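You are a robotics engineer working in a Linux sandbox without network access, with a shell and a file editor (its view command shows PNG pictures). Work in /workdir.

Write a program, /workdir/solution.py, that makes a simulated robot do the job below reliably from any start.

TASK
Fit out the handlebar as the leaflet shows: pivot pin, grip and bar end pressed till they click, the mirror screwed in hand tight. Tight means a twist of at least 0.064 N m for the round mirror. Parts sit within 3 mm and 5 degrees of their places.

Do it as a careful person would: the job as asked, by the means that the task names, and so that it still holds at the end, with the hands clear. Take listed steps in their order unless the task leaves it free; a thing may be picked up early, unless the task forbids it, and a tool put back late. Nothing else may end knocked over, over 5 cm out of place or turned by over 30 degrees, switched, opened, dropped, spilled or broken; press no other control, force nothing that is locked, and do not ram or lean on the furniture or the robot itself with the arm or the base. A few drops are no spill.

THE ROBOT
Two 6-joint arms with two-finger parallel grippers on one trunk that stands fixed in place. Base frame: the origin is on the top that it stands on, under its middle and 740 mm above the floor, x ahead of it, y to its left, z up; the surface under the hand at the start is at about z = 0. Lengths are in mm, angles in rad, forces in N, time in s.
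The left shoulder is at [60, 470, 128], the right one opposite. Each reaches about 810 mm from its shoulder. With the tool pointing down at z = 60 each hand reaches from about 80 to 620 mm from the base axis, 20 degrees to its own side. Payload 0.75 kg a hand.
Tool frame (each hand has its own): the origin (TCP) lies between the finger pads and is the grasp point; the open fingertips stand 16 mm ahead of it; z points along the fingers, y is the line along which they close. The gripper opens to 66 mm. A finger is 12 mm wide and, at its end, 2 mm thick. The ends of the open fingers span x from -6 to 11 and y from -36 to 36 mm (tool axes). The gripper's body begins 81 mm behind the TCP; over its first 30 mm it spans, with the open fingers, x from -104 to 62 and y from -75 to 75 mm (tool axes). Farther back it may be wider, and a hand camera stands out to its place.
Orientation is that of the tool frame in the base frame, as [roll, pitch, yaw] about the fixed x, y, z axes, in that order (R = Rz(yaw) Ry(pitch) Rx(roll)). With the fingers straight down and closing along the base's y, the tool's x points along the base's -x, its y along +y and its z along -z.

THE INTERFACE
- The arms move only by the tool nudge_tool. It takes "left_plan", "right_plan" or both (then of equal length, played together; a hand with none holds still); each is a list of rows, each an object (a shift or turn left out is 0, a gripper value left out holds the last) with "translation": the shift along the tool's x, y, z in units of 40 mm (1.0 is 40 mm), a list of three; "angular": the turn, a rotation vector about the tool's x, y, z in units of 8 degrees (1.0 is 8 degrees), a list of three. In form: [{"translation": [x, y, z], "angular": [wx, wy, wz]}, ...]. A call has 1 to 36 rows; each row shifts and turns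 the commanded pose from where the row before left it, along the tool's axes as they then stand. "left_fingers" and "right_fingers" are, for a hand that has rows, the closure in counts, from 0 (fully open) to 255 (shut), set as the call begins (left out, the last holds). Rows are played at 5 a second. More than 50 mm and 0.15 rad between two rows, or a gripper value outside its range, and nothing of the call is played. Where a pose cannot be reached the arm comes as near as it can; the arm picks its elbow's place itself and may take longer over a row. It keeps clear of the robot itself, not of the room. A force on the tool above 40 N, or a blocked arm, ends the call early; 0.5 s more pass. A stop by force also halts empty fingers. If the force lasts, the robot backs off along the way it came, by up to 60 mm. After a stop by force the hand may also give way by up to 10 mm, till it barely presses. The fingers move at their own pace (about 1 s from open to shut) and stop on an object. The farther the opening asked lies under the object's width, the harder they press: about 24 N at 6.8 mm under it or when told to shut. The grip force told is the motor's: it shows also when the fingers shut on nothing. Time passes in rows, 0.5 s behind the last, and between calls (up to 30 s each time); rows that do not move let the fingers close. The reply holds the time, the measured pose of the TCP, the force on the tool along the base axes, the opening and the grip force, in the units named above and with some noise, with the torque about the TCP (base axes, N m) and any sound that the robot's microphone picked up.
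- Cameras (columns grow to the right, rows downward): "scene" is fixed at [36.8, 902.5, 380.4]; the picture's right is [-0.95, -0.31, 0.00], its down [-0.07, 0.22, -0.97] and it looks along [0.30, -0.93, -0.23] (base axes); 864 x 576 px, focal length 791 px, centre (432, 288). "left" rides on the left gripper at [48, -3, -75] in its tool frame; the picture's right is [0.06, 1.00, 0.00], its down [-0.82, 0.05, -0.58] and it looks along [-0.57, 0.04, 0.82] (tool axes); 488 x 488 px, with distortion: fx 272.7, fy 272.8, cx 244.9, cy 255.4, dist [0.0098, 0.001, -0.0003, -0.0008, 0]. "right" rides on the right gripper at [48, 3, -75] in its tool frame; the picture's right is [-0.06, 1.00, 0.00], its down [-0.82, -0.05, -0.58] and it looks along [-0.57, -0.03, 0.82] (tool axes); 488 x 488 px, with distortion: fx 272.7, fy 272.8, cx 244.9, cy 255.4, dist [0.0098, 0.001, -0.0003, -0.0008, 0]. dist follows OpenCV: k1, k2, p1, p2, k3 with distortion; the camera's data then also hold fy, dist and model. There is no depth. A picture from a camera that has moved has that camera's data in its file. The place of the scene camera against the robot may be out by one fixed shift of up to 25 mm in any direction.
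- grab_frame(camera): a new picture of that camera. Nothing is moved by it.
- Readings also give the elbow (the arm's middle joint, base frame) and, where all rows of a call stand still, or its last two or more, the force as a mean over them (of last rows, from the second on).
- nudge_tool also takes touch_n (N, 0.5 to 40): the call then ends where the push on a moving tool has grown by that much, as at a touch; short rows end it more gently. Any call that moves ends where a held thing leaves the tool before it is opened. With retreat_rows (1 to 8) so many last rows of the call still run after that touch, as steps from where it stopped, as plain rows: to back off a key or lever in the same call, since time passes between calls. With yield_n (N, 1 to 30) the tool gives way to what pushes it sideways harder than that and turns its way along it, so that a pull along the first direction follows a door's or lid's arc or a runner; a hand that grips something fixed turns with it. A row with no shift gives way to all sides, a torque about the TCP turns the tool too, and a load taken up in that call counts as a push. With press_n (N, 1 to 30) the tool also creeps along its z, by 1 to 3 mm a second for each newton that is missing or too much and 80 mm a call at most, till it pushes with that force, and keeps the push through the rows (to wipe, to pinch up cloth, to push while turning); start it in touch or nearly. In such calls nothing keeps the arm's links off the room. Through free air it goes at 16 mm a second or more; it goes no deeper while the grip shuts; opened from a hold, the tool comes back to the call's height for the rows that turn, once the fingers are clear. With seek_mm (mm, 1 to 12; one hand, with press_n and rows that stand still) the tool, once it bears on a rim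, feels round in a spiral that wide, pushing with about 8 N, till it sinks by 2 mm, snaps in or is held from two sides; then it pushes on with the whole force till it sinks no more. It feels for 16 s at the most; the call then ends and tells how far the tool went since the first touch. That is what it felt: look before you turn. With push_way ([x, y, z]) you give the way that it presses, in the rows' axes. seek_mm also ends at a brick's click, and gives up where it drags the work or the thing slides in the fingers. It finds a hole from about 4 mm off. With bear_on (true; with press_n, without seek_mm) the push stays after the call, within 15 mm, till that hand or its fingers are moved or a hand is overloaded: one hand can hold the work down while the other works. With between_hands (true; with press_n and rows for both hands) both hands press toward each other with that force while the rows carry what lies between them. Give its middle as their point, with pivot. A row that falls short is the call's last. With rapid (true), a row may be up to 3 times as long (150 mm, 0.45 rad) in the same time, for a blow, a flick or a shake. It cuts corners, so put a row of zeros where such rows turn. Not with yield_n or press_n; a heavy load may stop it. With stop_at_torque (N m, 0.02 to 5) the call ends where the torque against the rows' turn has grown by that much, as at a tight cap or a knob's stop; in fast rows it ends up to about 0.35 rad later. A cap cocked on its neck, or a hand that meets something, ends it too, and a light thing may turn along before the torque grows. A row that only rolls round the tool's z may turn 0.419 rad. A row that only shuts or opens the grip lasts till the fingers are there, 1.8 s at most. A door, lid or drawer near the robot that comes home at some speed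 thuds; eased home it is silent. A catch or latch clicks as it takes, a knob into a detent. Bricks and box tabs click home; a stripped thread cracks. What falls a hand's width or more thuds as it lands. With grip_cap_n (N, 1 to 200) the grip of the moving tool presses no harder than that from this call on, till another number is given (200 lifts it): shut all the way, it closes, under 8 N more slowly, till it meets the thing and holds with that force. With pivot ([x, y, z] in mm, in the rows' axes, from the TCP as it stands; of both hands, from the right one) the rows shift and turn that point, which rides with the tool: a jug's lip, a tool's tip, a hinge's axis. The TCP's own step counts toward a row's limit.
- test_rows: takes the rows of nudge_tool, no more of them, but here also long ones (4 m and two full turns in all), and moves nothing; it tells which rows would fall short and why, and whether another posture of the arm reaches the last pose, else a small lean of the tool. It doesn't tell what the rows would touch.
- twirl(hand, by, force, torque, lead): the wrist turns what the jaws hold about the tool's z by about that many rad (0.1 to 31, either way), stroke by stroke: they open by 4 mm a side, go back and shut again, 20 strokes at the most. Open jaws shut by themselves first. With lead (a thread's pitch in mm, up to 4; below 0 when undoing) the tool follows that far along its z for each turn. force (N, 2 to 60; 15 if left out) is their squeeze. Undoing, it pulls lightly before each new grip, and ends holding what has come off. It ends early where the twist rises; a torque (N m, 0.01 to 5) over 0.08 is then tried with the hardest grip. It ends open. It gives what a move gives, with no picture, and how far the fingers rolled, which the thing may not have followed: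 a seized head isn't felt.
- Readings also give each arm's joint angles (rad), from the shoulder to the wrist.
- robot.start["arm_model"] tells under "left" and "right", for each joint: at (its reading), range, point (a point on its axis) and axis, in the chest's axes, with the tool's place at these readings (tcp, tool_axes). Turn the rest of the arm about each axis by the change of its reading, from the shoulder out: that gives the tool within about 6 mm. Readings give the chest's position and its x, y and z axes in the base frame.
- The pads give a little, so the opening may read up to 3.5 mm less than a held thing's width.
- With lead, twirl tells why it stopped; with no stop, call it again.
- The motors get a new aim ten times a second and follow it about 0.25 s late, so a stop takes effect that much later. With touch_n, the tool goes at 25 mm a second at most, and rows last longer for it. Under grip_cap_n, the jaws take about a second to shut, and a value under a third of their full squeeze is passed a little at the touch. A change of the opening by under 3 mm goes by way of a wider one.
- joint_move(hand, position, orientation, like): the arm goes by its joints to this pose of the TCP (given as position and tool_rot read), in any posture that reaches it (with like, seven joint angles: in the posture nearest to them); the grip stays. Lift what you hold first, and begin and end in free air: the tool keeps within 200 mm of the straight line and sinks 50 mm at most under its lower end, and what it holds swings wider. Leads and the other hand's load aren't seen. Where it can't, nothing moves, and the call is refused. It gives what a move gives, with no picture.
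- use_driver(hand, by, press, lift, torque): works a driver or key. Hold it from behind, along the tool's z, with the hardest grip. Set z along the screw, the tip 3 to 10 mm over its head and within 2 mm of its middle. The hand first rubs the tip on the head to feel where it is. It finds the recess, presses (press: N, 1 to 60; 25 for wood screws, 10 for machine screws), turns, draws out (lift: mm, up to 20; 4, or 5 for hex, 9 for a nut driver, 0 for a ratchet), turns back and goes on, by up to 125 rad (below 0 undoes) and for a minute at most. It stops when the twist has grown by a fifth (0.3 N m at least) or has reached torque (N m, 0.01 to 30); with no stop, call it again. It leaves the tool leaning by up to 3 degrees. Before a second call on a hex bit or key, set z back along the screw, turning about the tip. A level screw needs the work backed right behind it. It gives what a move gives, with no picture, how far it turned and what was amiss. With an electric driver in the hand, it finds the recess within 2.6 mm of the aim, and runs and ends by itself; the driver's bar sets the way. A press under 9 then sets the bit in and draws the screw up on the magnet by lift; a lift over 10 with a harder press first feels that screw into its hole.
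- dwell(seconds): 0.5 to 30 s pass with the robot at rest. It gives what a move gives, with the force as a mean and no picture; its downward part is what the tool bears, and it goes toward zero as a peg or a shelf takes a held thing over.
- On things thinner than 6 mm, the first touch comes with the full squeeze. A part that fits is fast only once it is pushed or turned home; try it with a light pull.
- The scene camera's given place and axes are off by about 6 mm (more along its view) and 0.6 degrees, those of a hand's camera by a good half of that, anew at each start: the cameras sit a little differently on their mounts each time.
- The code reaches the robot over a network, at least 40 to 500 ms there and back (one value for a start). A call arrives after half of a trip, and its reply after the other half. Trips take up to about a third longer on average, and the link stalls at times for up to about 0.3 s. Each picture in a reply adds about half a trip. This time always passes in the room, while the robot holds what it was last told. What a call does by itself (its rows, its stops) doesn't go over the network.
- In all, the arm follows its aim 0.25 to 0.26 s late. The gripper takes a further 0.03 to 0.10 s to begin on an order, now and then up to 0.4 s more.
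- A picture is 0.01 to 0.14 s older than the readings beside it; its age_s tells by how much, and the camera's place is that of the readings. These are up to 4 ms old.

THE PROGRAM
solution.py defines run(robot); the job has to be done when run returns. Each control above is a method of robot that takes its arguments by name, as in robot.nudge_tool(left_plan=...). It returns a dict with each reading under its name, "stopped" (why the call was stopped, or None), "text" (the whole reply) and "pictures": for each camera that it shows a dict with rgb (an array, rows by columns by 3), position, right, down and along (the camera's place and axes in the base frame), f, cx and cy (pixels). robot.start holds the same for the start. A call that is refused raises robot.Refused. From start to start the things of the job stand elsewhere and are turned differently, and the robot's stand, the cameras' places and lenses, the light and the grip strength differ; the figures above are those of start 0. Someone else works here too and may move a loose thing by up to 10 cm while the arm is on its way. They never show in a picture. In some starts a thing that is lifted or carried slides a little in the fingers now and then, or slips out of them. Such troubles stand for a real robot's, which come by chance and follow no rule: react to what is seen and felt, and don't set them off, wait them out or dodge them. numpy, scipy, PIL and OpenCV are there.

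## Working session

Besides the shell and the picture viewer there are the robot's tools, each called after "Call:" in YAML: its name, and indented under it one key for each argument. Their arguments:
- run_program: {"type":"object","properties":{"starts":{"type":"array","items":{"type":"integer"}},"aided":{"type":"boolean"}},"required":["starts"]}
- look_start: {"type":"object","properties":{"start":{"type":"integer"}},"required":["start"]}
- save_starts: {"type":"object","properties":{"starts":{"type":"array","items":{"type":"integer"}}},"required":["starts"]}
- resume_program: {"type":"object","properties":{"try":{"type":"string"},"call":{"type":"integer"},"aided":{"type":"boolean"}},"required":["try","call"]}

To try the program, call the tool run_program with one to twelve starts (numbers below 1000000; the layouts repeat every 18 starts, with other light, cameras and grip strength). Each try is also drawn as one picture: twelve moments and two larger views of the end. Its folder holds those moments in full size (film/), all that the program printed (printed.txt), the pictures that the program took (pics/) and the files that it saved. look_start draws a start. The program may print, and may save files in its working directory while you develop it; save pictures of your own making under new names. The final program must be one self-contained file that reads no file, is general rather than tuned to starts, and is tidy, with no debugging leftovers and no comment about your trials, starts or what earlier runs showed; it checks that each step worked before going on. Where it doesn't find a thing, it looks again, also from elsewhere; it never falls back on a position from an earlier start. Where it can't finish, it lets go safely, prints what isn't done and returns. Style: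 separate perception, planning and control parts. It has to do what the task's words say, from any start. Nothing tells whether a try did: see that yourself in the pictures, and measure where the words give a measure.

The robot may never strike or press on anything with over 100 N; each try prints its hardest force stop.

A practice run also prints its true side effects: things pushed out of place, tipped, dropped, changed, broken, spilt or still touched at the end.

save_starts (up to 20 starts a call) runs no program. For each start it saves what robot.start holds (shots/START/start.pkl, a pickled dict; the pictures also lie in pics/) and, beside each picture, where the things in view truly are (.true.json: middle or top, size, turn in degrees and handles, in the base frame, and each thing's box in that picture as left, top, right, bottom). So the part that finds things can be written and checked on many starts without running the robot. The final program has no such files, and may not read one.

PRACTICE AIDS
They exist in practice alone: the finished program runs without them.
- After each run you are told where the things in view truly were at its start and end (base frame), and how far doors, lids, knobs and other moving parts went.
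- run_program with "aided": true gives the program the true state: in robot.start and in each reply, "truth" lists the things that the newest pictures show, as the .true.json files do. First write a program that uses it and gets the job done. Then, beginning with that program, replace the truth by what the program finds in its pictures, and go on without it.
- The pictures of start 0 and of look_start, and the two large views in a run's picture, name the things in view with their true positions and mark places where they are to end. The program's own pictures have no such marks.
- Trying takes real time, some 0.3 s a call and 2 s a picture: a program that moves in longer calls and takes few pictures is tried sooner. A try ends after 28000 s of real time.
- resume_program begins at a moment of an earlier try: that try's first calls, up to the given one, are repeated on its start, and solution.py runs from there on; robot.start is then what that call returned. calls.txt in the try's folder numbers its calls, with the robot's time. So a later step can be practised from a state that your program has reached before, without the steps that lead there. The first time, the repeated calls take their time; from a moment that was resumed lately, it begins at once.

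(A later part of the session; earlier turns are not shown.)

View /tmp/s.png

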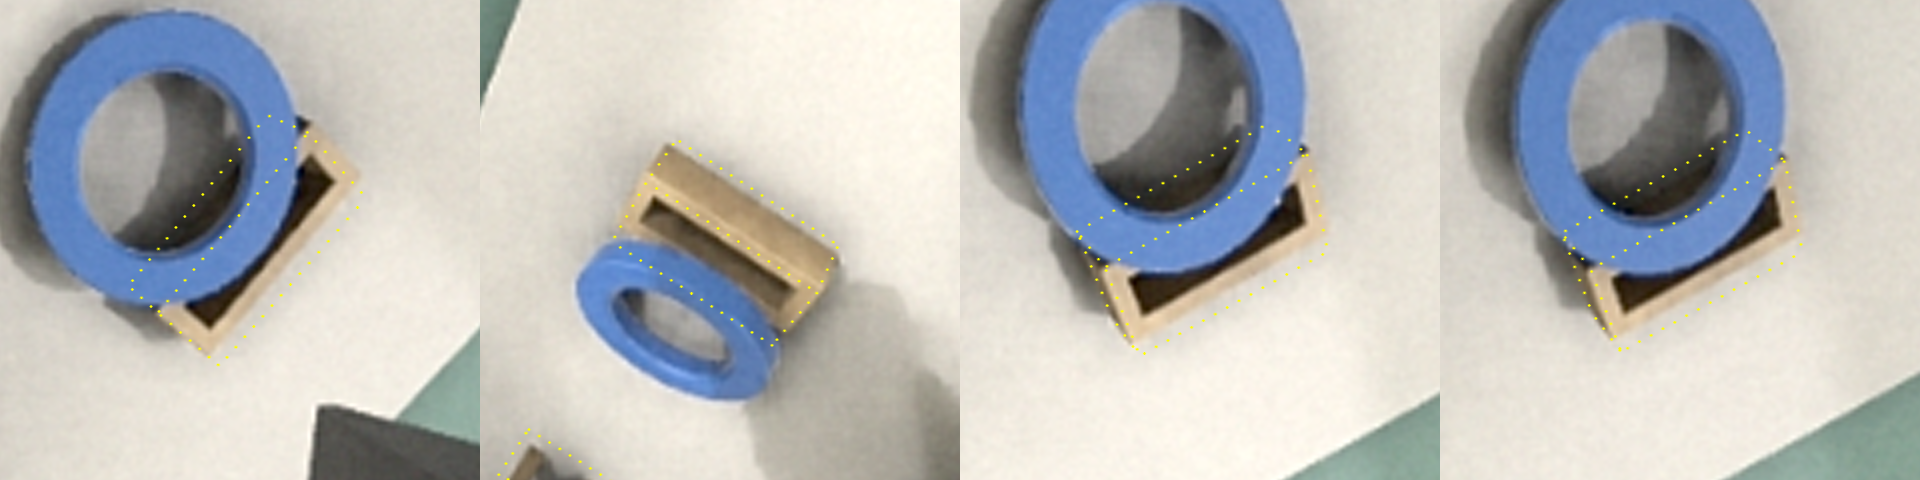

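```bash
cd /workdir; wc -l src/*; cat build.sh; cat src/b_shapes.py
```

```text
   199 src/a_geometry.py
   168 src/b_shapes.py
    80 src/b_tarm.py
   326 src/c_vision.py
   227 src/d_world.py
   201 src/e_detect.py
   388 src/f_plan.py
   192 src/g_control.py
   344 src/h_skills.py
   284 src/i_fitting.py
  2409 total
#!/bin/bash
# ./build.sh            -> final solution.py from src/
# ./build.sh dev/x.py   -> src + dev hooks + that experiment
cd /workdir
cat src/*.py > solution.py
if [ -n "$1" ]; then cat dev/hooks.py "$@" >> solution.py; fi
python -c "import ast;ast.parse(open('solution.py').read())" && wc -l solution.py
# ======================================================================================
# The things of the job
# ======================================================================================
# Stub frame: origin under the middle of the plate, x along the bar to its free end, y to the
# lever's side. Each part is drawn the way round that it sits on the stub.

BAR_Z, BAR_END = 85.7, 100.3
BOSS = np.array([-74.0, 0.0, 113.3])
PIN_HOLE = np.array([-72.05, 36.1, 95.9])
BOARD_TOP = 8.7
MIRROR_HEAD = 122.9


def stub_shape():
    bar = (0, 0, BAR_Z)
    bolts = [lathe(2, [(105.7, 5.7), (110.1, 5.7)], "brass", at=(-119.1, y, 0), sides=6, trust=0.3)
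             for y in (-13, 13)]
    return [
        box((-140, 140), (-60, 60), (0, 14), "navy"),
        *bolts,
        box((-134.9, -103.3), (-19.7, 19.7), (14, 105.7), "navy", bevel=1.2),
        rod(0, -103.3, -87.6, 10.5, "steel", at=bar, trust=0.3),
        rod(0, -26, 68.8, 10.5, "steel", at=bar, trust=0.5),
        rod(0, 68.8, BAR_END, 9.9, "steel", at=bar, trust=0.5),
        box((-87.6, -60.3), (-16.5, 26.4), (70.2, 99.6), "black", bevel=1.2),
        rod(2, 99.6, BOSS[2], 9.45, "black", at=BOSS * (1, 1, 0)),
        hole(2, BOSS[2], 1, 4.2, at=BOSS * (1, 1, 0)),
        box((-88, -58.2), (26.4, 48), (89.9, 95.9), "black"),
        box((-88, -58.2), (26.4, 48), (75.5, 81.2), "black"),
        box((-88, -81.7), (26.4, 48), (81.2, 89.9), "black"),
        hole(2, PIN_HOLE[2], 1, 3.05, at=PIN_HOLE * (1, 1, 0)),
        lathe(0, [(-56, 20.85), (-53.15, 23.7), (-28.85, 23.7), (-26, 20.85)], "black", at=bar),
        box((-48.9, -33), (-12.1, 3.9), (108, 113.5), "red", bevel=1),
        rod(1, -27.5, -22, 4.9, "yellow", at=(-41, 0, 82.2))]


def lever_shape():
    path = [(29.7, 14.7), (48.9, 24.9), (75.8, 25.4), (112.3, 23.9), (140.6, 28.9)]
    return [box((-8.9, 13.7), (-9.0, 10.2), (-3.9, 3.9), "steel"),
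            hole(2, 3.9, 1, 3.25), hole(2, -3.9, -1, 3.25),
            prism([(13.7, -4.1), (33, 11.2), (27.8, 17.5), (13.7, 10.4)], (-3.5, 3.5), "steel"),
            *bent_rod(path, [4.15, 4.1, 4.4, 3.9, 4.3], [6.0] * 5, "steel"),
            ball((147.4, 30.6, 0), 7.7, "steel")]


def pin_shape():
    return [rod(2, -16.5, 4.4, 2.9, "brass", trust=0.5),
            lathe(2, [(4.4, 6.4), (15.8, 6.4), (16.5, 5.7)], "brass"), hole(2, 16.5, 1, 5.7)]


def ring_shape():
    return [rod(0, -2.5, 2.5, 18, "blue"), hole(0, 2.5, 1, 12.4), hole(0, -2.5, -1, 12.4)]


def tube_shape():
    return [rod(0, -59.5, -54.6, 19, "cream"), rod(0, -54.6, 59.5, 13.5, "cream"),
            hole(0, -59.5, -1, 11.4), hole(0, 59.5, 1, 11.4)]


def grip_shape():
    return [rod(0, -59, -55.6, 21.8, "black"), rod(0, -55.6, 52, 17.1, "black"),
            rod(0, 52, 56.1, 18, "mint"), rod(0, 56.1, 59, 16.9, "black"),
            hole(0, -59, -1, 13.8), hole(0, 59, 1, 13.8)]


def bar_end_shape():
    return [lathe(0, [(-28, 6.5), (-25.6, 8.04), (0, 8.04)], "black"), rod(0, 0, 5.2, 10.9, "steel"),
            lathe(0, [(5.2, 15.4), (22.8, 15.4), (28, 11.1)], "red")]


def mirror_shape():
    """The origin is the tip of the thread; the glass looks along -y."""
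    head = (0, 0, MIRROR_HEAD)
    nut = [(8.1 * np.sin(angle), 8.1 * np.cos(angle)) for angle in np.arange(6) * np.pi / 3]
    return [lathe(1, [(-8.4, 41.8), (-0.9, 41.7), (5.9, 32.6), (9.4, 19), (11, 0)], "black", at=head, sides=48),
            hole(1, -8.4, -1, 39.3, at=head, sides=48),
            rod(2, 24, 82, 4.5, "steel", trust=0.7),
            prism(nut, (10, 24), "steel", trust=0.5),
            rod(2, 0, 10, 4, "steel", trust=0.5)]


def block(x, y, half_x, half_y, top, **options):
    return box((x - half_x, x + half_x), (y - half_y, y + half_y), (BOARD_TOP, top), "wood", **options)


def board_shape(blocks):
    return [box((-110, 110), (-140, 140), (0, BOARD_TOP), "board")] + blocks


def lever_board_shape():
    return board_shape([block(0, 85.3, 13.4, 13.4, 22.2), block(-66.3, -24.9, 13.8, 13.8, 20.1),
                        block(25, 0, 6.8, 12.9, 19.5), block(40, -95, 6, 6, 33)])


def grip_board_shape():
    cradles = [(-35, -20, 15), (35, -20, 15), (-35, 65, 18), (35, 65, 18), (22, -95, 11), (56, -95, 15)]
    return board_shape([block(x, y, 4, half, 22, trust=0) for x, y, half in cradles]
                       + [block(-60, -95, 7, 15, 21, trust=0)])


def leaflet_shape():
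    """The sloping sheet, its large picture and its prop. The origin is mid lower edge, x points away."""
    slope = spin(EY, -np.arctan2(265, 134))
    sheet = place(slope, box((0, 297), (-210, 210), (-1, 0), None).points)
    picture = place(slope, box((14, 75), (-176, -32), (0.1, 0.2), None).points)
    prop = [(x, y, z) for x, z in ((6, 0), (134, 252), (193, 0)) for y in (-206, 206)]
    return [Piece(sheet, "paper", creases=False), Piece(picture, "navy", creases=False), Piece(prop, "paper", trust=0)]


def surroundings_shape():
    """The robot's own feet and mast, and the bounds of the bench, which the arms stay within."""
    feet = [rod(2, 0, 100, 105, "black", at=(60, y, 0), sides=12, trust=0) for y in (-470, 470)]
    return feet + [rod(2, 0, 700, 60, "black", sides=12, trust=0),
                   box((-400, 900), (-800, -575), (0, 900), "paper", trust=0),
                   box((690, 900), (-800, 900), (0, 900), "paper", trust=0),
                   box((0, 900), (590, 900), (0, 120), "paper", trust=0)]


ARM_LINK = [rod(2, -35, 335, 45, "black", sides=12, trust=0)]
HAND_CAMERA = [box((32, 68), (-22, 22), (-110, -66), "black", trust=0)]
SWEPT_HAND = [lathe(2, [(-220, 108), (-105, 108), (-66, 80), (16, 42)], "black", sides=12, trust=0)]


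@functools.lru_cache(maxsize=None)
def gripper_shape(width):
    """The fingers at a whole number of millimetres of opening, and the body behind them."""
    wedge = [(8.6, -0.1, 16), (8.6, 1.8, 16), (-1.3, -0.1, 16), (-1.3, 1.8, 16),
             (-25.1, 6.5, -50), (-25.1, 20, -50), (19, 6, -37), (20.2, 26.1, -40.7)]
    root = [(x, y, z) for x, z in ((-25, -50), (21, -38), (26, -44), (28, -52), (26, -80), (-25, -80))
            for y in (6.5, 29)]
    pieces = [box((-32, 32), (-75, 75), (-110, -78), "black", trust=0),
              box((-104, 32), (-28, 28), (-220, -105), "black", trust=0)]
    for side in (-1, 1):
        for points, trust in ((wedge, 1), (root, 0)):
            pieces.append(Piece((np.array(points) + EY * width / 2) * (1, side, 1), "black",
                                trust=trust, creases=False))
    return pieces


@dataclass(eq=False)
class Kind:
    """A sort of thing. A part has a seat on the stub and comes off it along its axis."""
    name: str
    shape: list
    seat: np.ndarray = None
    axis: np.ndarray = None
    round: bool = False


STUB = Kind("handlebar stub", stub_shape())
LEVER_BOARD = Kind("lever board", lever_board_shape())
GRIP_BOARD = Kind("grip board", grip_board_shape())
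LEAFLET = Kind("leaflet", leaflet_shape())
STAND = Kind("surroundings", surroundings_shape())
LEVER = Kind("brake lever", lever_shape(), shift(*PIN_HOLE[:2], 85.55), EY)
PIN = Kind("pivot pin", pin_shape(), shift(*PIN_HOLE - 5.6 * EZ), EZ, True)
RING = Kind("thrust ring", ring_shape(), shift(-23.5, 0, BAR_Z), EX, True)
TUBE = Kind("throttle tube", tube_shape(), shift(38.5, 0, BAR_Z), EX, True)
GRIP = Kind("hand grip", grip_shape(), shift(43, 0, BAR_Z), EX, True)
PLUG = Kind("bar end", bar_end_shape(), shift(BAR_END, 0, BAR_Z), EX, True)
MIRROR = Kind("mirror", mirror_shape(), shift(*BOSS - 10 * EZ), EZ)
PARTS = (LEVER, PIN, RING, TUBE, GRIP, PLUG, MIRROR)

HOLDERS = {RING: (GRIP_BOARD, shift(-60, -95, 30)), TUBE: (GRIP_BOARD, shift(-0.5, -20, 31)),
           GRIP: (GRIP_BOARD, shift(-1, 65, 35)), PLUG: (GRIP_BOARD, shift(42, -95, 29)),
           MIRROR: (LEVER_BOARD, shift(0, 85.3, 12))}
```

```bash
cd /workdir; cat src/d_world.py src/e_detect.py
```

```text
# ======================================================================================
# Perception: one Kalman filter for the poses of all things and the errors of both arms
# ======================================================================================

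STANDING = (0.05, 0.02)     # height (mm) and tilt (degrees) of what stands flat on the table
GOOD_SUPPORT, CLEAR_SUPPORT = 0.5, 0.68
LEAST_SAMPLES = 14


def flat_spread(across, yaw_deg):
    return spread([across, across, STANDING[0]], [STANDING[1], STANDING[1], yaw_deg])


def reading_pose(reply, side):
    return pose(reply[side + "_position"], Rotation.from_euler("xyz", reply[side + "_tool_rot"]).as_matrix())


class Body:
    """A thing whose pose is estimated: in the base frame, on another body or in a hand."""

    def __init__(self, kind, cells):
        self.kind, self.cells = kind, cells
        self.parent = self.local = None

    @property
    def known(self):
        return self.local is not None

    @property
    def pose(self):
        return self.local if self.parent is None else self.parent.pose @ self.local

    def sensitivity(self, size):
        """How the pose, in its own axes, follows the filter's state."""
        rows = np.zeros((6, size)) if self.parent is None else carrier(self.local) @ self.parent.sensitivity(size)
        rows[:, self.cells] += np.eye(6)
        return rows

    def correct(self, change):
        if self.known:
            self.local = self.local @ step_pose(change[self.cells])


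class Arm:
    """An arm's readings, and a linear model of where its tool truly is.

    The last six terms are what the model leaves over near the posture of the latest picture.
    """
    TERMS = 36
    REMAINDER = np.diag([0.9, 0.9, 0.9, 0.004, 0.004, 0.004])
    REMAINDER_RANGE = 0.6

    def __init__(self, side, cells, start):
        self.side, self.cells, self.terms = side, cells, np.zeros(self.TERMS)
        self.anchor = np.zeros(6)
        self.take(start)
        picture = start["pictures"][side]
        axes = Rotation.from_matrix(np.c_[picture["right"], picture["down"], picture["along"]])
        self.mount = inverse(self.reading) @ pose(picture["position"], axes.as_matrix())
        self.mount_support = 0.0
        self.balance = colour_balance(picture)

    def take(self, reply):
        self.reading = reading_pose(reply, self.side)
        self.joints = solve_joints(self.side, self.reading)
        self.width = reply[self.side + "_gripper_width"]
        self.force = np.array(reply[self.side + "_wrist_force"])
        self.torque = np.array(reply[self.side + "_torque"])
        self._model = self.model(self.reading)

    def nearness(self, joints):
        return np.exp(-np.linalg.norm(joints - self.anchor) / self.REMAINDER_RANGE)

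    def model(self, reading):
        """Shift and turn of the tool (base axes) for each term: offsets, sag, gains, mounting."""
        joints, turn, position = solve_joints(self.side, reading), reading[:3, :3], reading[:3, 3]
        motion = jacobian(self.side, joints)
        weight = jacobian(self.side, joints, position - 110 * turn[:, 2])[2]
        travel = joints - (-np.sign(SHOULDERS[self.side][1]), 0.4, 1.2, 0, 1.4, 0)
        return np.hstack([motion * 0.03, motion * weight * 1e-4, motion * travel * 0.02,
                          carrier(pose(position - (300, 0, 100))) * (3, 3, 3, 0.02, 0.02, 0.02),
                          np.kron(np.eye(2), turn) * (1, 1, 1, 0.01, 0.01, 0.01),
                          self.REMAINDER * self.nearness(joints)])

    @property
    def pose(self):
        error = self._model @ self.terms
        return pose(self.reading[:3, 3] + error[:3], rotation(error[3:]) @ self.reading[:3, :3])

    def reading_for(self, tool):
        """What the arm has to read for its tool to be truly at a pose."""
        reading = tool
        for _ in range(4):
            error = self.model(reading) @ self.terms
            reading = pose(tool[:3, 3] - error[:3], rotation(-error[3:]) @ tool[:3, :3])
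        return reading

    def sensitivity(self, size):
        rows = np.zeros((6, size))
        rows[:, self.cells] = np.kron(np.eye(2), self.pose[:3, :3].T) @ self._model
        return rows

    def correct(self, change):
        self.terms = self.terms + change[self.cells]

    def move_anchor(self, covariance):
        """Lets the remainder fade by the way that the arm has come since the last picture."""
        kept = self.nearness(self.joints)
        cells = np.arange(self.cells.stop - 6, self.cells.stop)
        self.terms[-6:] *= kept
        covariance[cells] *= kept
        covariance[:, cells] *= kept
        covariance[cells, cells] += 1 - kept ** 2
        self.anchor = self.joints
        self._model = self.model(self.reading)

    def find_mount(self, picture):
        """Sets the camera's place on the hand by the outline of the open fingers."""
        view = View(picture, self.mount, balance=self.balance)
        fit = fit_pose(gripper_shape(round(self.width)), view, np.eye(4), spread(3, 0.25))
        if fit.support > self.mount_support + 0.1:
            self.mount, self.mount_support = inverse(fit.pose) @ self.mount, fit.support

    def solids(self):
        return arm_solids(self.side, self.pose, self.width)


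class World:
    """Everything that is believed about the room."""

    def __init__(self, start):
        self.arms = {side: Arm(side, slice(i * Arm.TERMS, (i + 1) * Arm.TERMS), start)
                     for i, side in enumerate(SHOULDERS)}
        first = 2 * Arm.TERMS
        kinds = (STUB, LEVER_BOARD, GRIP_BOARD, LEAFLET, STAND) + PARTS
        self.bodies = {kind: Body(kind, slice(first + 6 * i, first + 6 * i + 6)) for i, kind in enumerate(kinds)}
        self.covariance = np.eye(first + 6 * len(kinds))
        self.put(STAND, np.eye(4), flat_spread(1, 1))
        for side, arm in self.arms.items():
            arm.find_mount(start["pictures"][side])

    def __getitem__(self, kind):
        return self.bodies[kind]

    def put(self, kind, where, covariance, parent=None):
        """Starts a body's estimate anew at a pose in the base frame."""
        body = self[kind]
        body.parent, body.local = parent, where if parent is None else inverse(parent.pose) @ where
        self.covariance[body.cells] = self.covariance[:, body.cells] = 0
        self.covariance[body.cells, body.cells] = covariance

    def forget(self, kind):
        self[kind].parent = self[kind].local = None

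    def loosen(self, kind, covariance):
        """Allows for a body having moved."""
        cells = self[kind].cells
        self.covariance[cells, cells] += covariance

    def snapshot(self):
        return self.covariance.copy(), [arm.terms for arm in self.arms.values()], [body.local for body in self.bodies.values()]

    def restore(self, snapshot):
        self.covariance = snapshot[0].copy()
        for arm, terms in zip(self.arms.values(), snapshot[1]):
            arm.terms = terms
        for body, local in zip(self.bodies.values(), snapshot[2]):
            body.local = local

    def solids(self, without=()):
        return [(kind.shape, body.pose) for kind, body in self.bodies.items() if body.known and kind not in without]

    def view(self, side, picture):
        for arm in self.arms.values():
            arm.move_anchor(self.covariance)
        arm = self.arms[side]
        return self.aim(View(picture, None, balance=arm.balance), side)

    def aim(self, view, side, *without):
        """Gives a view the newest estimate of its camera and of all that may hide a thing."""
        arm = self.arms[side]
        view.camera = arm.pose @ arm.mount
        view.covers = self.solids((*without, STAND)) + arm.solids()[:1] + self.arms[OTHER[side]].solids()
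        return view

    def doubt(self, side, kind):
        """How a body's pose, as a camera sees it, follows the state, and its covariance."""
        arm, body, size = self.arms[side], self[kind], len(self.covariance)
        rows = body.sensitivity(size) - carrier(inverse(arm.pose) @ body.pose) @ arm.sensitivity(size)
        middle = shift(*np.mean([piece.centre for piece in kind.shape], axis=0))
        sight = place(inverse(body.pose @ middle), place(arm.pose, arm.mount[:3, 3]))
        blur = spread(0.0005 * np.linalg.norm(sight), 0.08)
        blur[:3, :3] += 0.002 ** 2 * np.outer(sight, sight)
        return rows, rows @ self.covariance @ rows.T + carried(blur, inverse(middle))

    def observe(self, view, side, kind, start=None):
        """Fits a known body to a view; a fit that the picture bears out updates the filter."""
        rows, expected = self.doubt(side, kind)
        given = kind.shape, self.aim(view, side, kind), self[kind].pose, expected
        fit = best_fit(*given) if start is None else fit_pose(*given, start)
        large = kind not in PARTS
        fit.taken = fit.support >= GOOD_SUPPORT + 0.17 * (large and fit.searched) and fit.count >= (40 if large else LEAST_SAMPLES)
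        if fit.taken:
            gain = self.covariance @ rows.T @ np.linalg.inv(expected)
            change = gain @ step_between(self[kind].pose, fit.pose)
            self.covariance -= gain @ (expected - fit.covariance) @ gain.T
            self.covariance = (self.covariance + self.covariance.T) / 2
            for item in (*self.arms.values(), *self.bodies.values()):
                item.correct(change)
        return fit



    def track(self, views, kind, allowances):
        """Refits a part in several views, allowing for no more of a move than they ask for; True if it is seen."""
        before, best = self.snapshot(), None
        for allowance in allowances:
            self.restore(before)
            self.loosen(kind, allowance)
            fits = [self.observe(view, side, kind) for side, view in views.items()]
            supports = [fit.support for fit in fits if fit.count >= LEAST_SAMPLES]
            if not best or sum(supports) > best[0] + 0.08:
                best = sum(supports), any(fit.taken for fit in fits), self.snapshot()
            if min(supports, default=1) > CLEAR_SUPPORT:
                break
        self.restore(best[2])
        return best[1]
# ======================================================================================
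# Perception: finding things whose place is not known
# ======================================================================================

WEAK_MERIT, FAIR_MERIT, SURE_MERIT = 0.33, 0.48, 0.6
BENCH = np.array([[20.0, -600], [650, 600]])
SLABS = [kind.shape[0] for kind in (STUB, LEVER_BOARD, GRIP_BOARD)]        # what a part may lie on


@dataclass(eq=False)
class Rest:
    """A way in which a thing may lie: its pose over a spot on the table, and how loosely that holds."""
    pose: np.ndarray
    level: float                # the height at which most of its outline lies
    height_doubt: float = STANDING[0]
    tilt_doubt: float = STANDING[1]
    swing: float = np.pi        # how far it may be turned either way; 0 where a turn does not show

    def covariance(self, across, yaw_deg):
        doubts = spread([across, across, self.height_doubt], [self.tilt_doubt, self.tilt_doubt, yaw_deg])
        return carried(doubts, self.pose)


def lying(height, turn=np.eye(4), centre=(0, 0, 0), height_doubt=6.0, tilt_doubt=5.0):
    return Rest(shift(z=height) @ turn @ shift(*-np.array(centre)), height, height_doubt, tilt_doubt)


def upright(height, level, turn=np.eye(4)):
    return Rest(shift(z=height + BOARD_TOP / 2) @ turn, level + BOARD_TOP / 2, BOARD_TOP / 2, 0.5, swing=0)


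RESTS = {STUB: [Rest(np.eye(4), 14)], LEVER_BOARD: [Rest(np.eye(4), BOARD_TOP)],
         GRIP_BOARD: [Rest(np.eye(4), BOARD_TOP)], LEAFLET: [Rest(np.eye(4), 5, swing=0.6)],
         LEVER: [lying(15, spin(EX, flip), (73, 14, 0), 8, 9) for flip in (0, np.pi)],
         PIN: [upright(16.5, 29), lying(9, spin(EY, 84 * DEG)), upright(16.5, 8, spin(EX, np.pi))],
         RING: [upright(2.5, 4, spin(EY, -np.pi / 2)), lying(26)],
         TUBE: [lying(23), upright(59.5, 5, spin(EY, -np.pi / 2))],
         GRIP: [lying(27), upright(59, 5, spin(EY, -np.pi / 2))],
         PLUG: [lying(22), upright(28, 18, spin(EY, np.pi / 2))],
         MIRROR: [lying(11, spin(EX, side * np.pi / 2), (0, 0, 90)) for side in (-1, 1)]}


@functools.lru_cache(maxsize=None)
def appearance(kind):
    """A thing's shape with the parts that belong on it."""
    return kind.shape + [Piece(place(where, piece.points), piece.paint, piece.trust, piece.crease.any())
                         for part, (board, where) in HOLDERS.items() if board is kind for piece in part.shape]


@functools.lru_cache(maxsize=None)
def slices(kind, rest):
    """The outline from above and the paint of each piece that lies near a rest's level, lowest first."""
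    if kind is LEAFLET:
        return [(np.array([[0, -210], [40, -210], [40, 210], [0, 210]]), "paper")]
    found = []
    for piece in appearance(kind):
        points = place(rest.pose, piece.points)
        low, high = points[:, 2].min(), points[:, 2].max()
        if piece.paint and low < rest.level + 12 and (high < rest.level + 60 or not rest.swing):
            found.append((high, points[ConvexHull(points[:, :2]).vertices, :2], piece.paint))
    return [entry[1:] for entry in sorted(found, key=lambda entry: entry[0])]


def template(outlines, yaw, scale, half):
    """Kernels that answer to a top view: one for each paint, and two for its outline."""
    paints = sorted({paint for _, paint in outlines})
    labels = np.zeros((2 * half + 1,) * 2, np.uint8)
    for corners, paint in outlines:
        pixels = corners @ rotation(EZ * yaw)[:2, :2].T / scale + half
        cv2.fillConvexPoly(labels, np.round(pixels * 16).astype(np.int32), paints.index(paint) + 1, shift=4)
    kernels, disc = {}, cv2.getStructuringElement(cv2.MORPH_ELLIPSE, (9, 9))
    for index, paint in enumerate(paints):
        mask = (labels == index + 1).astype(np.float32)
        inner, halo = mask - cv2.erode(mask, disc), cv2.dilate(mask, disc) - mask
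        kernels[paint] = inner - halo * inner.sum() / max(halo.sum(), 1)
    total = sum(np.maximum(kernel, 0).sum() for kernel in kernels.values())
    edges = edge_field(cv2.GaussianBlur((labels > 0).astype(np.float32), (0, 0), 0.6), 0.02)
    edges /= np.linalg.norm(edges, axis=2).sum()
    return {paint: kernel / total for paint, kernel in kernels.items()} | {0: edges[..., 0], 1: edges[..., 1]}


def level_maps(view, level, scale, paints, masks):
    """The picture laid out on a level, less what shows the masks: its corner, paint odds and edge field."""
    eye = view.camera[:3, 3]
    frame = view.on_level(np.array(list(itertools.product((0, 0.5, 1), repeat=2))) * view.size, level)[:, :2]
    low = np.max([frame.min(0), eye[:2] - 1.3 * eye[2], BENCH[0]], axis=0)
    high = np.min([frame.max(0), eye[:2] + 1.3 * eye[2], BENCH[1]], axis=0)
    x, y = np.meshgrid(*(np.arange(a, max(a, b) + 9 * scale, scale) for a, b in zip(low, high)))
    points = np.dstack([x, y, np.full(x.shape, level)])
    pixels, ground = view.pixels(points), eye + (points[1::3, 1::3] - eye) * eye[2] / (eye[2] - level)
    masked = hidden_from(eye, ground.reshape(-1, 3), masks, 2.5).reshape(ground.shape[:2]).astype(np.float32)
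    shown = (view.inside(pixels) * (cv2.resize(masked, x.shape[::-1]) < 0.3)).astype(np.float32)
    maps = {paint: (view.sample(view.painted(paint), pixels) - 0.5) * shown for paint in paints}
    edges = edge_field(np.log(view.sample(view.smooth, pixels) + 25), 0.003) * cv2.erode(shown, None)[..., None]
    edges = cv2.GaussianBlur(edges, (0, 0), 1.2)
    return low, maps | {0: edges[..., 0], 1: edges[..., 1]}


def proposals(view, kind, rest, count=4):
    """The best spots (score, flat pose) for a thing that lies in a certain way."""
    outlines = slices(kind, rest)
    radius = max(np.linalg.norm(corners, axis=1).max() for corners, _ in outlines)
    scale = np.clip(radius / 45, 1.2, 4)
    masks = [([piece for piece in shape if kind not in PARTS or piece not in SLABS], where) for shape, where in view.covers]
    corner, maps = level_maps(view, rest.level, scale, {paint for _, paint in outlines}, masks)
    yaws = np.linspace(-rest.swing, rest.swing, int(0.5 * rest.swing * radius / scale) + 1, endpoint=False)
    half, (rows, columns) = int(radius / scale) + 6, maps[0].shape
    size = [fft.next_fast_len(max(length + half, 2 * half + 1), True) for length in (rows, columns)]
    spectra = {key: fft.rfft2(image, size) for key, image in maps.items()}
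    scores = np.array([fft.irfft2(sum(spectra[key] * fft.rfft2(kernel[::-1, ::-1], size)
                                      for key, kernel in template(outlines, yaw, scale, half).items()), size)
                       for yaw in yaws])[:, half:half + rows, half:half + columns]
    found = []
    for _ in range(count):
        turn, row, column = np.unravel_index(scores.argmax(), scores.shape)
        found.append((scores.max(), flat_pose(*corner + scale * np.array([column, row]), yaws[turn])))
        alike = np.abs(wrap(yaws - yaws[turn])) < 35 * DEG
        scores[alike, max(row - 15, 0):row + 16, max(column - 15, 0):column + 16] = -1
    return found


def likeness(shape, view, where):
    """How far a shape's paints show just inside its outline; each paint counts by the root of its share."""
    edges = outline(shape, where, view)
    if len(edges) < 8:
        return 0.0
    to_camera = inverse(view.camera) @ where
    pixels, normals = edge_normals(view, to_camera, edges)
    inner = pixels + 2 * normals * inward_signs(shape, view, to_camera, edges, pixels, normals)[:, None]
    paints = np.array([piece.paint or "" for piece in shape])[edges.piece]
    odds = [view.sample(view.painted(paint), inner[paints == paint][None])[0] for paint in set(paints) - {""}]
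    return np.average([values.mean() for values in odds], weights=[len(values) ** 0.5 for values in odds])


@dataclass
class Sighting:
    merit: float
    view: View
    side: str
    rest: Rest
    spot: np.ndarray
    pose: np.ndarray


def sightings(world, view, side, kind):
    """The places in a view where a thing may be, the most likely first. The world's belief stays as it is."""
    found, arm, shape = [], world.arms[side], appearance(kind)
    world.aim(view, side, kind, *(part for part in PARTS if world[part].parent is world[kind]))
    bare = copy.copy(view)
    bare.covers = []
    rows = arm.sensitivity(len(world.covariance))
    spots = [(score, spot, rest) for rest in RESTS[kind] for score, spot in proposals(view, kind, rest)]
    spots.sort(key=lambda entry: -entry[0])
    for score, spot, rest in spots[:6]:
        if score < max(0.3, 0.65 * spots[0][0]):
            break
        guess = spot @ rest.pose
        doubt = carried(rows @ world.covariance @ rows.T, inverse(arm.pose) @ guess) + rest.covariance(50, 30)
        pinned = np.linalg.inv(carried(spread([3.5, 3.5, 50], [45, 45, 3]), rest.pose))
        fit = fit_pose(shape, view, guess, np.linalg.inv(np.linalg.inv(doubt) + pinned))
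        shown = min(1.5 * fit.count / max(len(outline(shape, fit.pose, bare)), 1), 1)
        merit = fit.support * shown * np.sqrt(likeness(shape, view, fit.pose) * min(score, 1))
        found.append(Sighting(merit, view, side, rest, spot, fit.pose))
    return sorted(found, key=lambda sighting: -sighting.merit)


def adopt(world, kind, sighting):
    """Starts the estimate of a thing at a sighting."""
    rest = sighting.rest
    world.put(kind, sighting.spot @ rest.pose, rest.covariance(50, 20 if rest.swing else 1))
    world.observe(sighting.view, sighting.side, kind, sighting.pose)
    for part, (board, where) in HOLDERS.items():
        if board is kind and not world[part].known:
            world.put(part, world[kind].pose @ where, spread(1, 0.7), world[kind])


def recognise(world, views, kind):
    """Finds a large thing in wide views, or checks it. Gives the sides whose cameras have seen it."""
    body, seen = world[kind], set()
    if not body.known:
        found = [sighting for side, view in views.items() for sighting in sightings(world, view, side, kind)]
        best = max(found, key=lambda sighting: sighting.merit, default=None)
        if not best or best.merit < SURE_MERIT:
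            return seen
        adopt(world, kind, best)
        seen.add(best.side)
    for side in set(views) - seen if kind is not LEAFLET else ():
        fit = world.observe(views[side], side, kind)
        found = sightings(world, views[side], side, kind) if not fit.taken and fit.count > 80 else []
        if found and found[0].merit >= FAIR_MERIT:
            step, expected = step_between(body.pose, found[0].pose), world.doubt(side, kind)[1]
            if step @ np.linalg.solve(expected + spread(4, 1.5), step) < 30:
                fit = world.observe(views[side], side, kind, found[0].pose)
            elif found[0].merit >= SURE_MERIT:
                adopt(world, kind, found[0])
                fit.taken = True
        if fit.taken:
            seen.add(side)
    return seen
```

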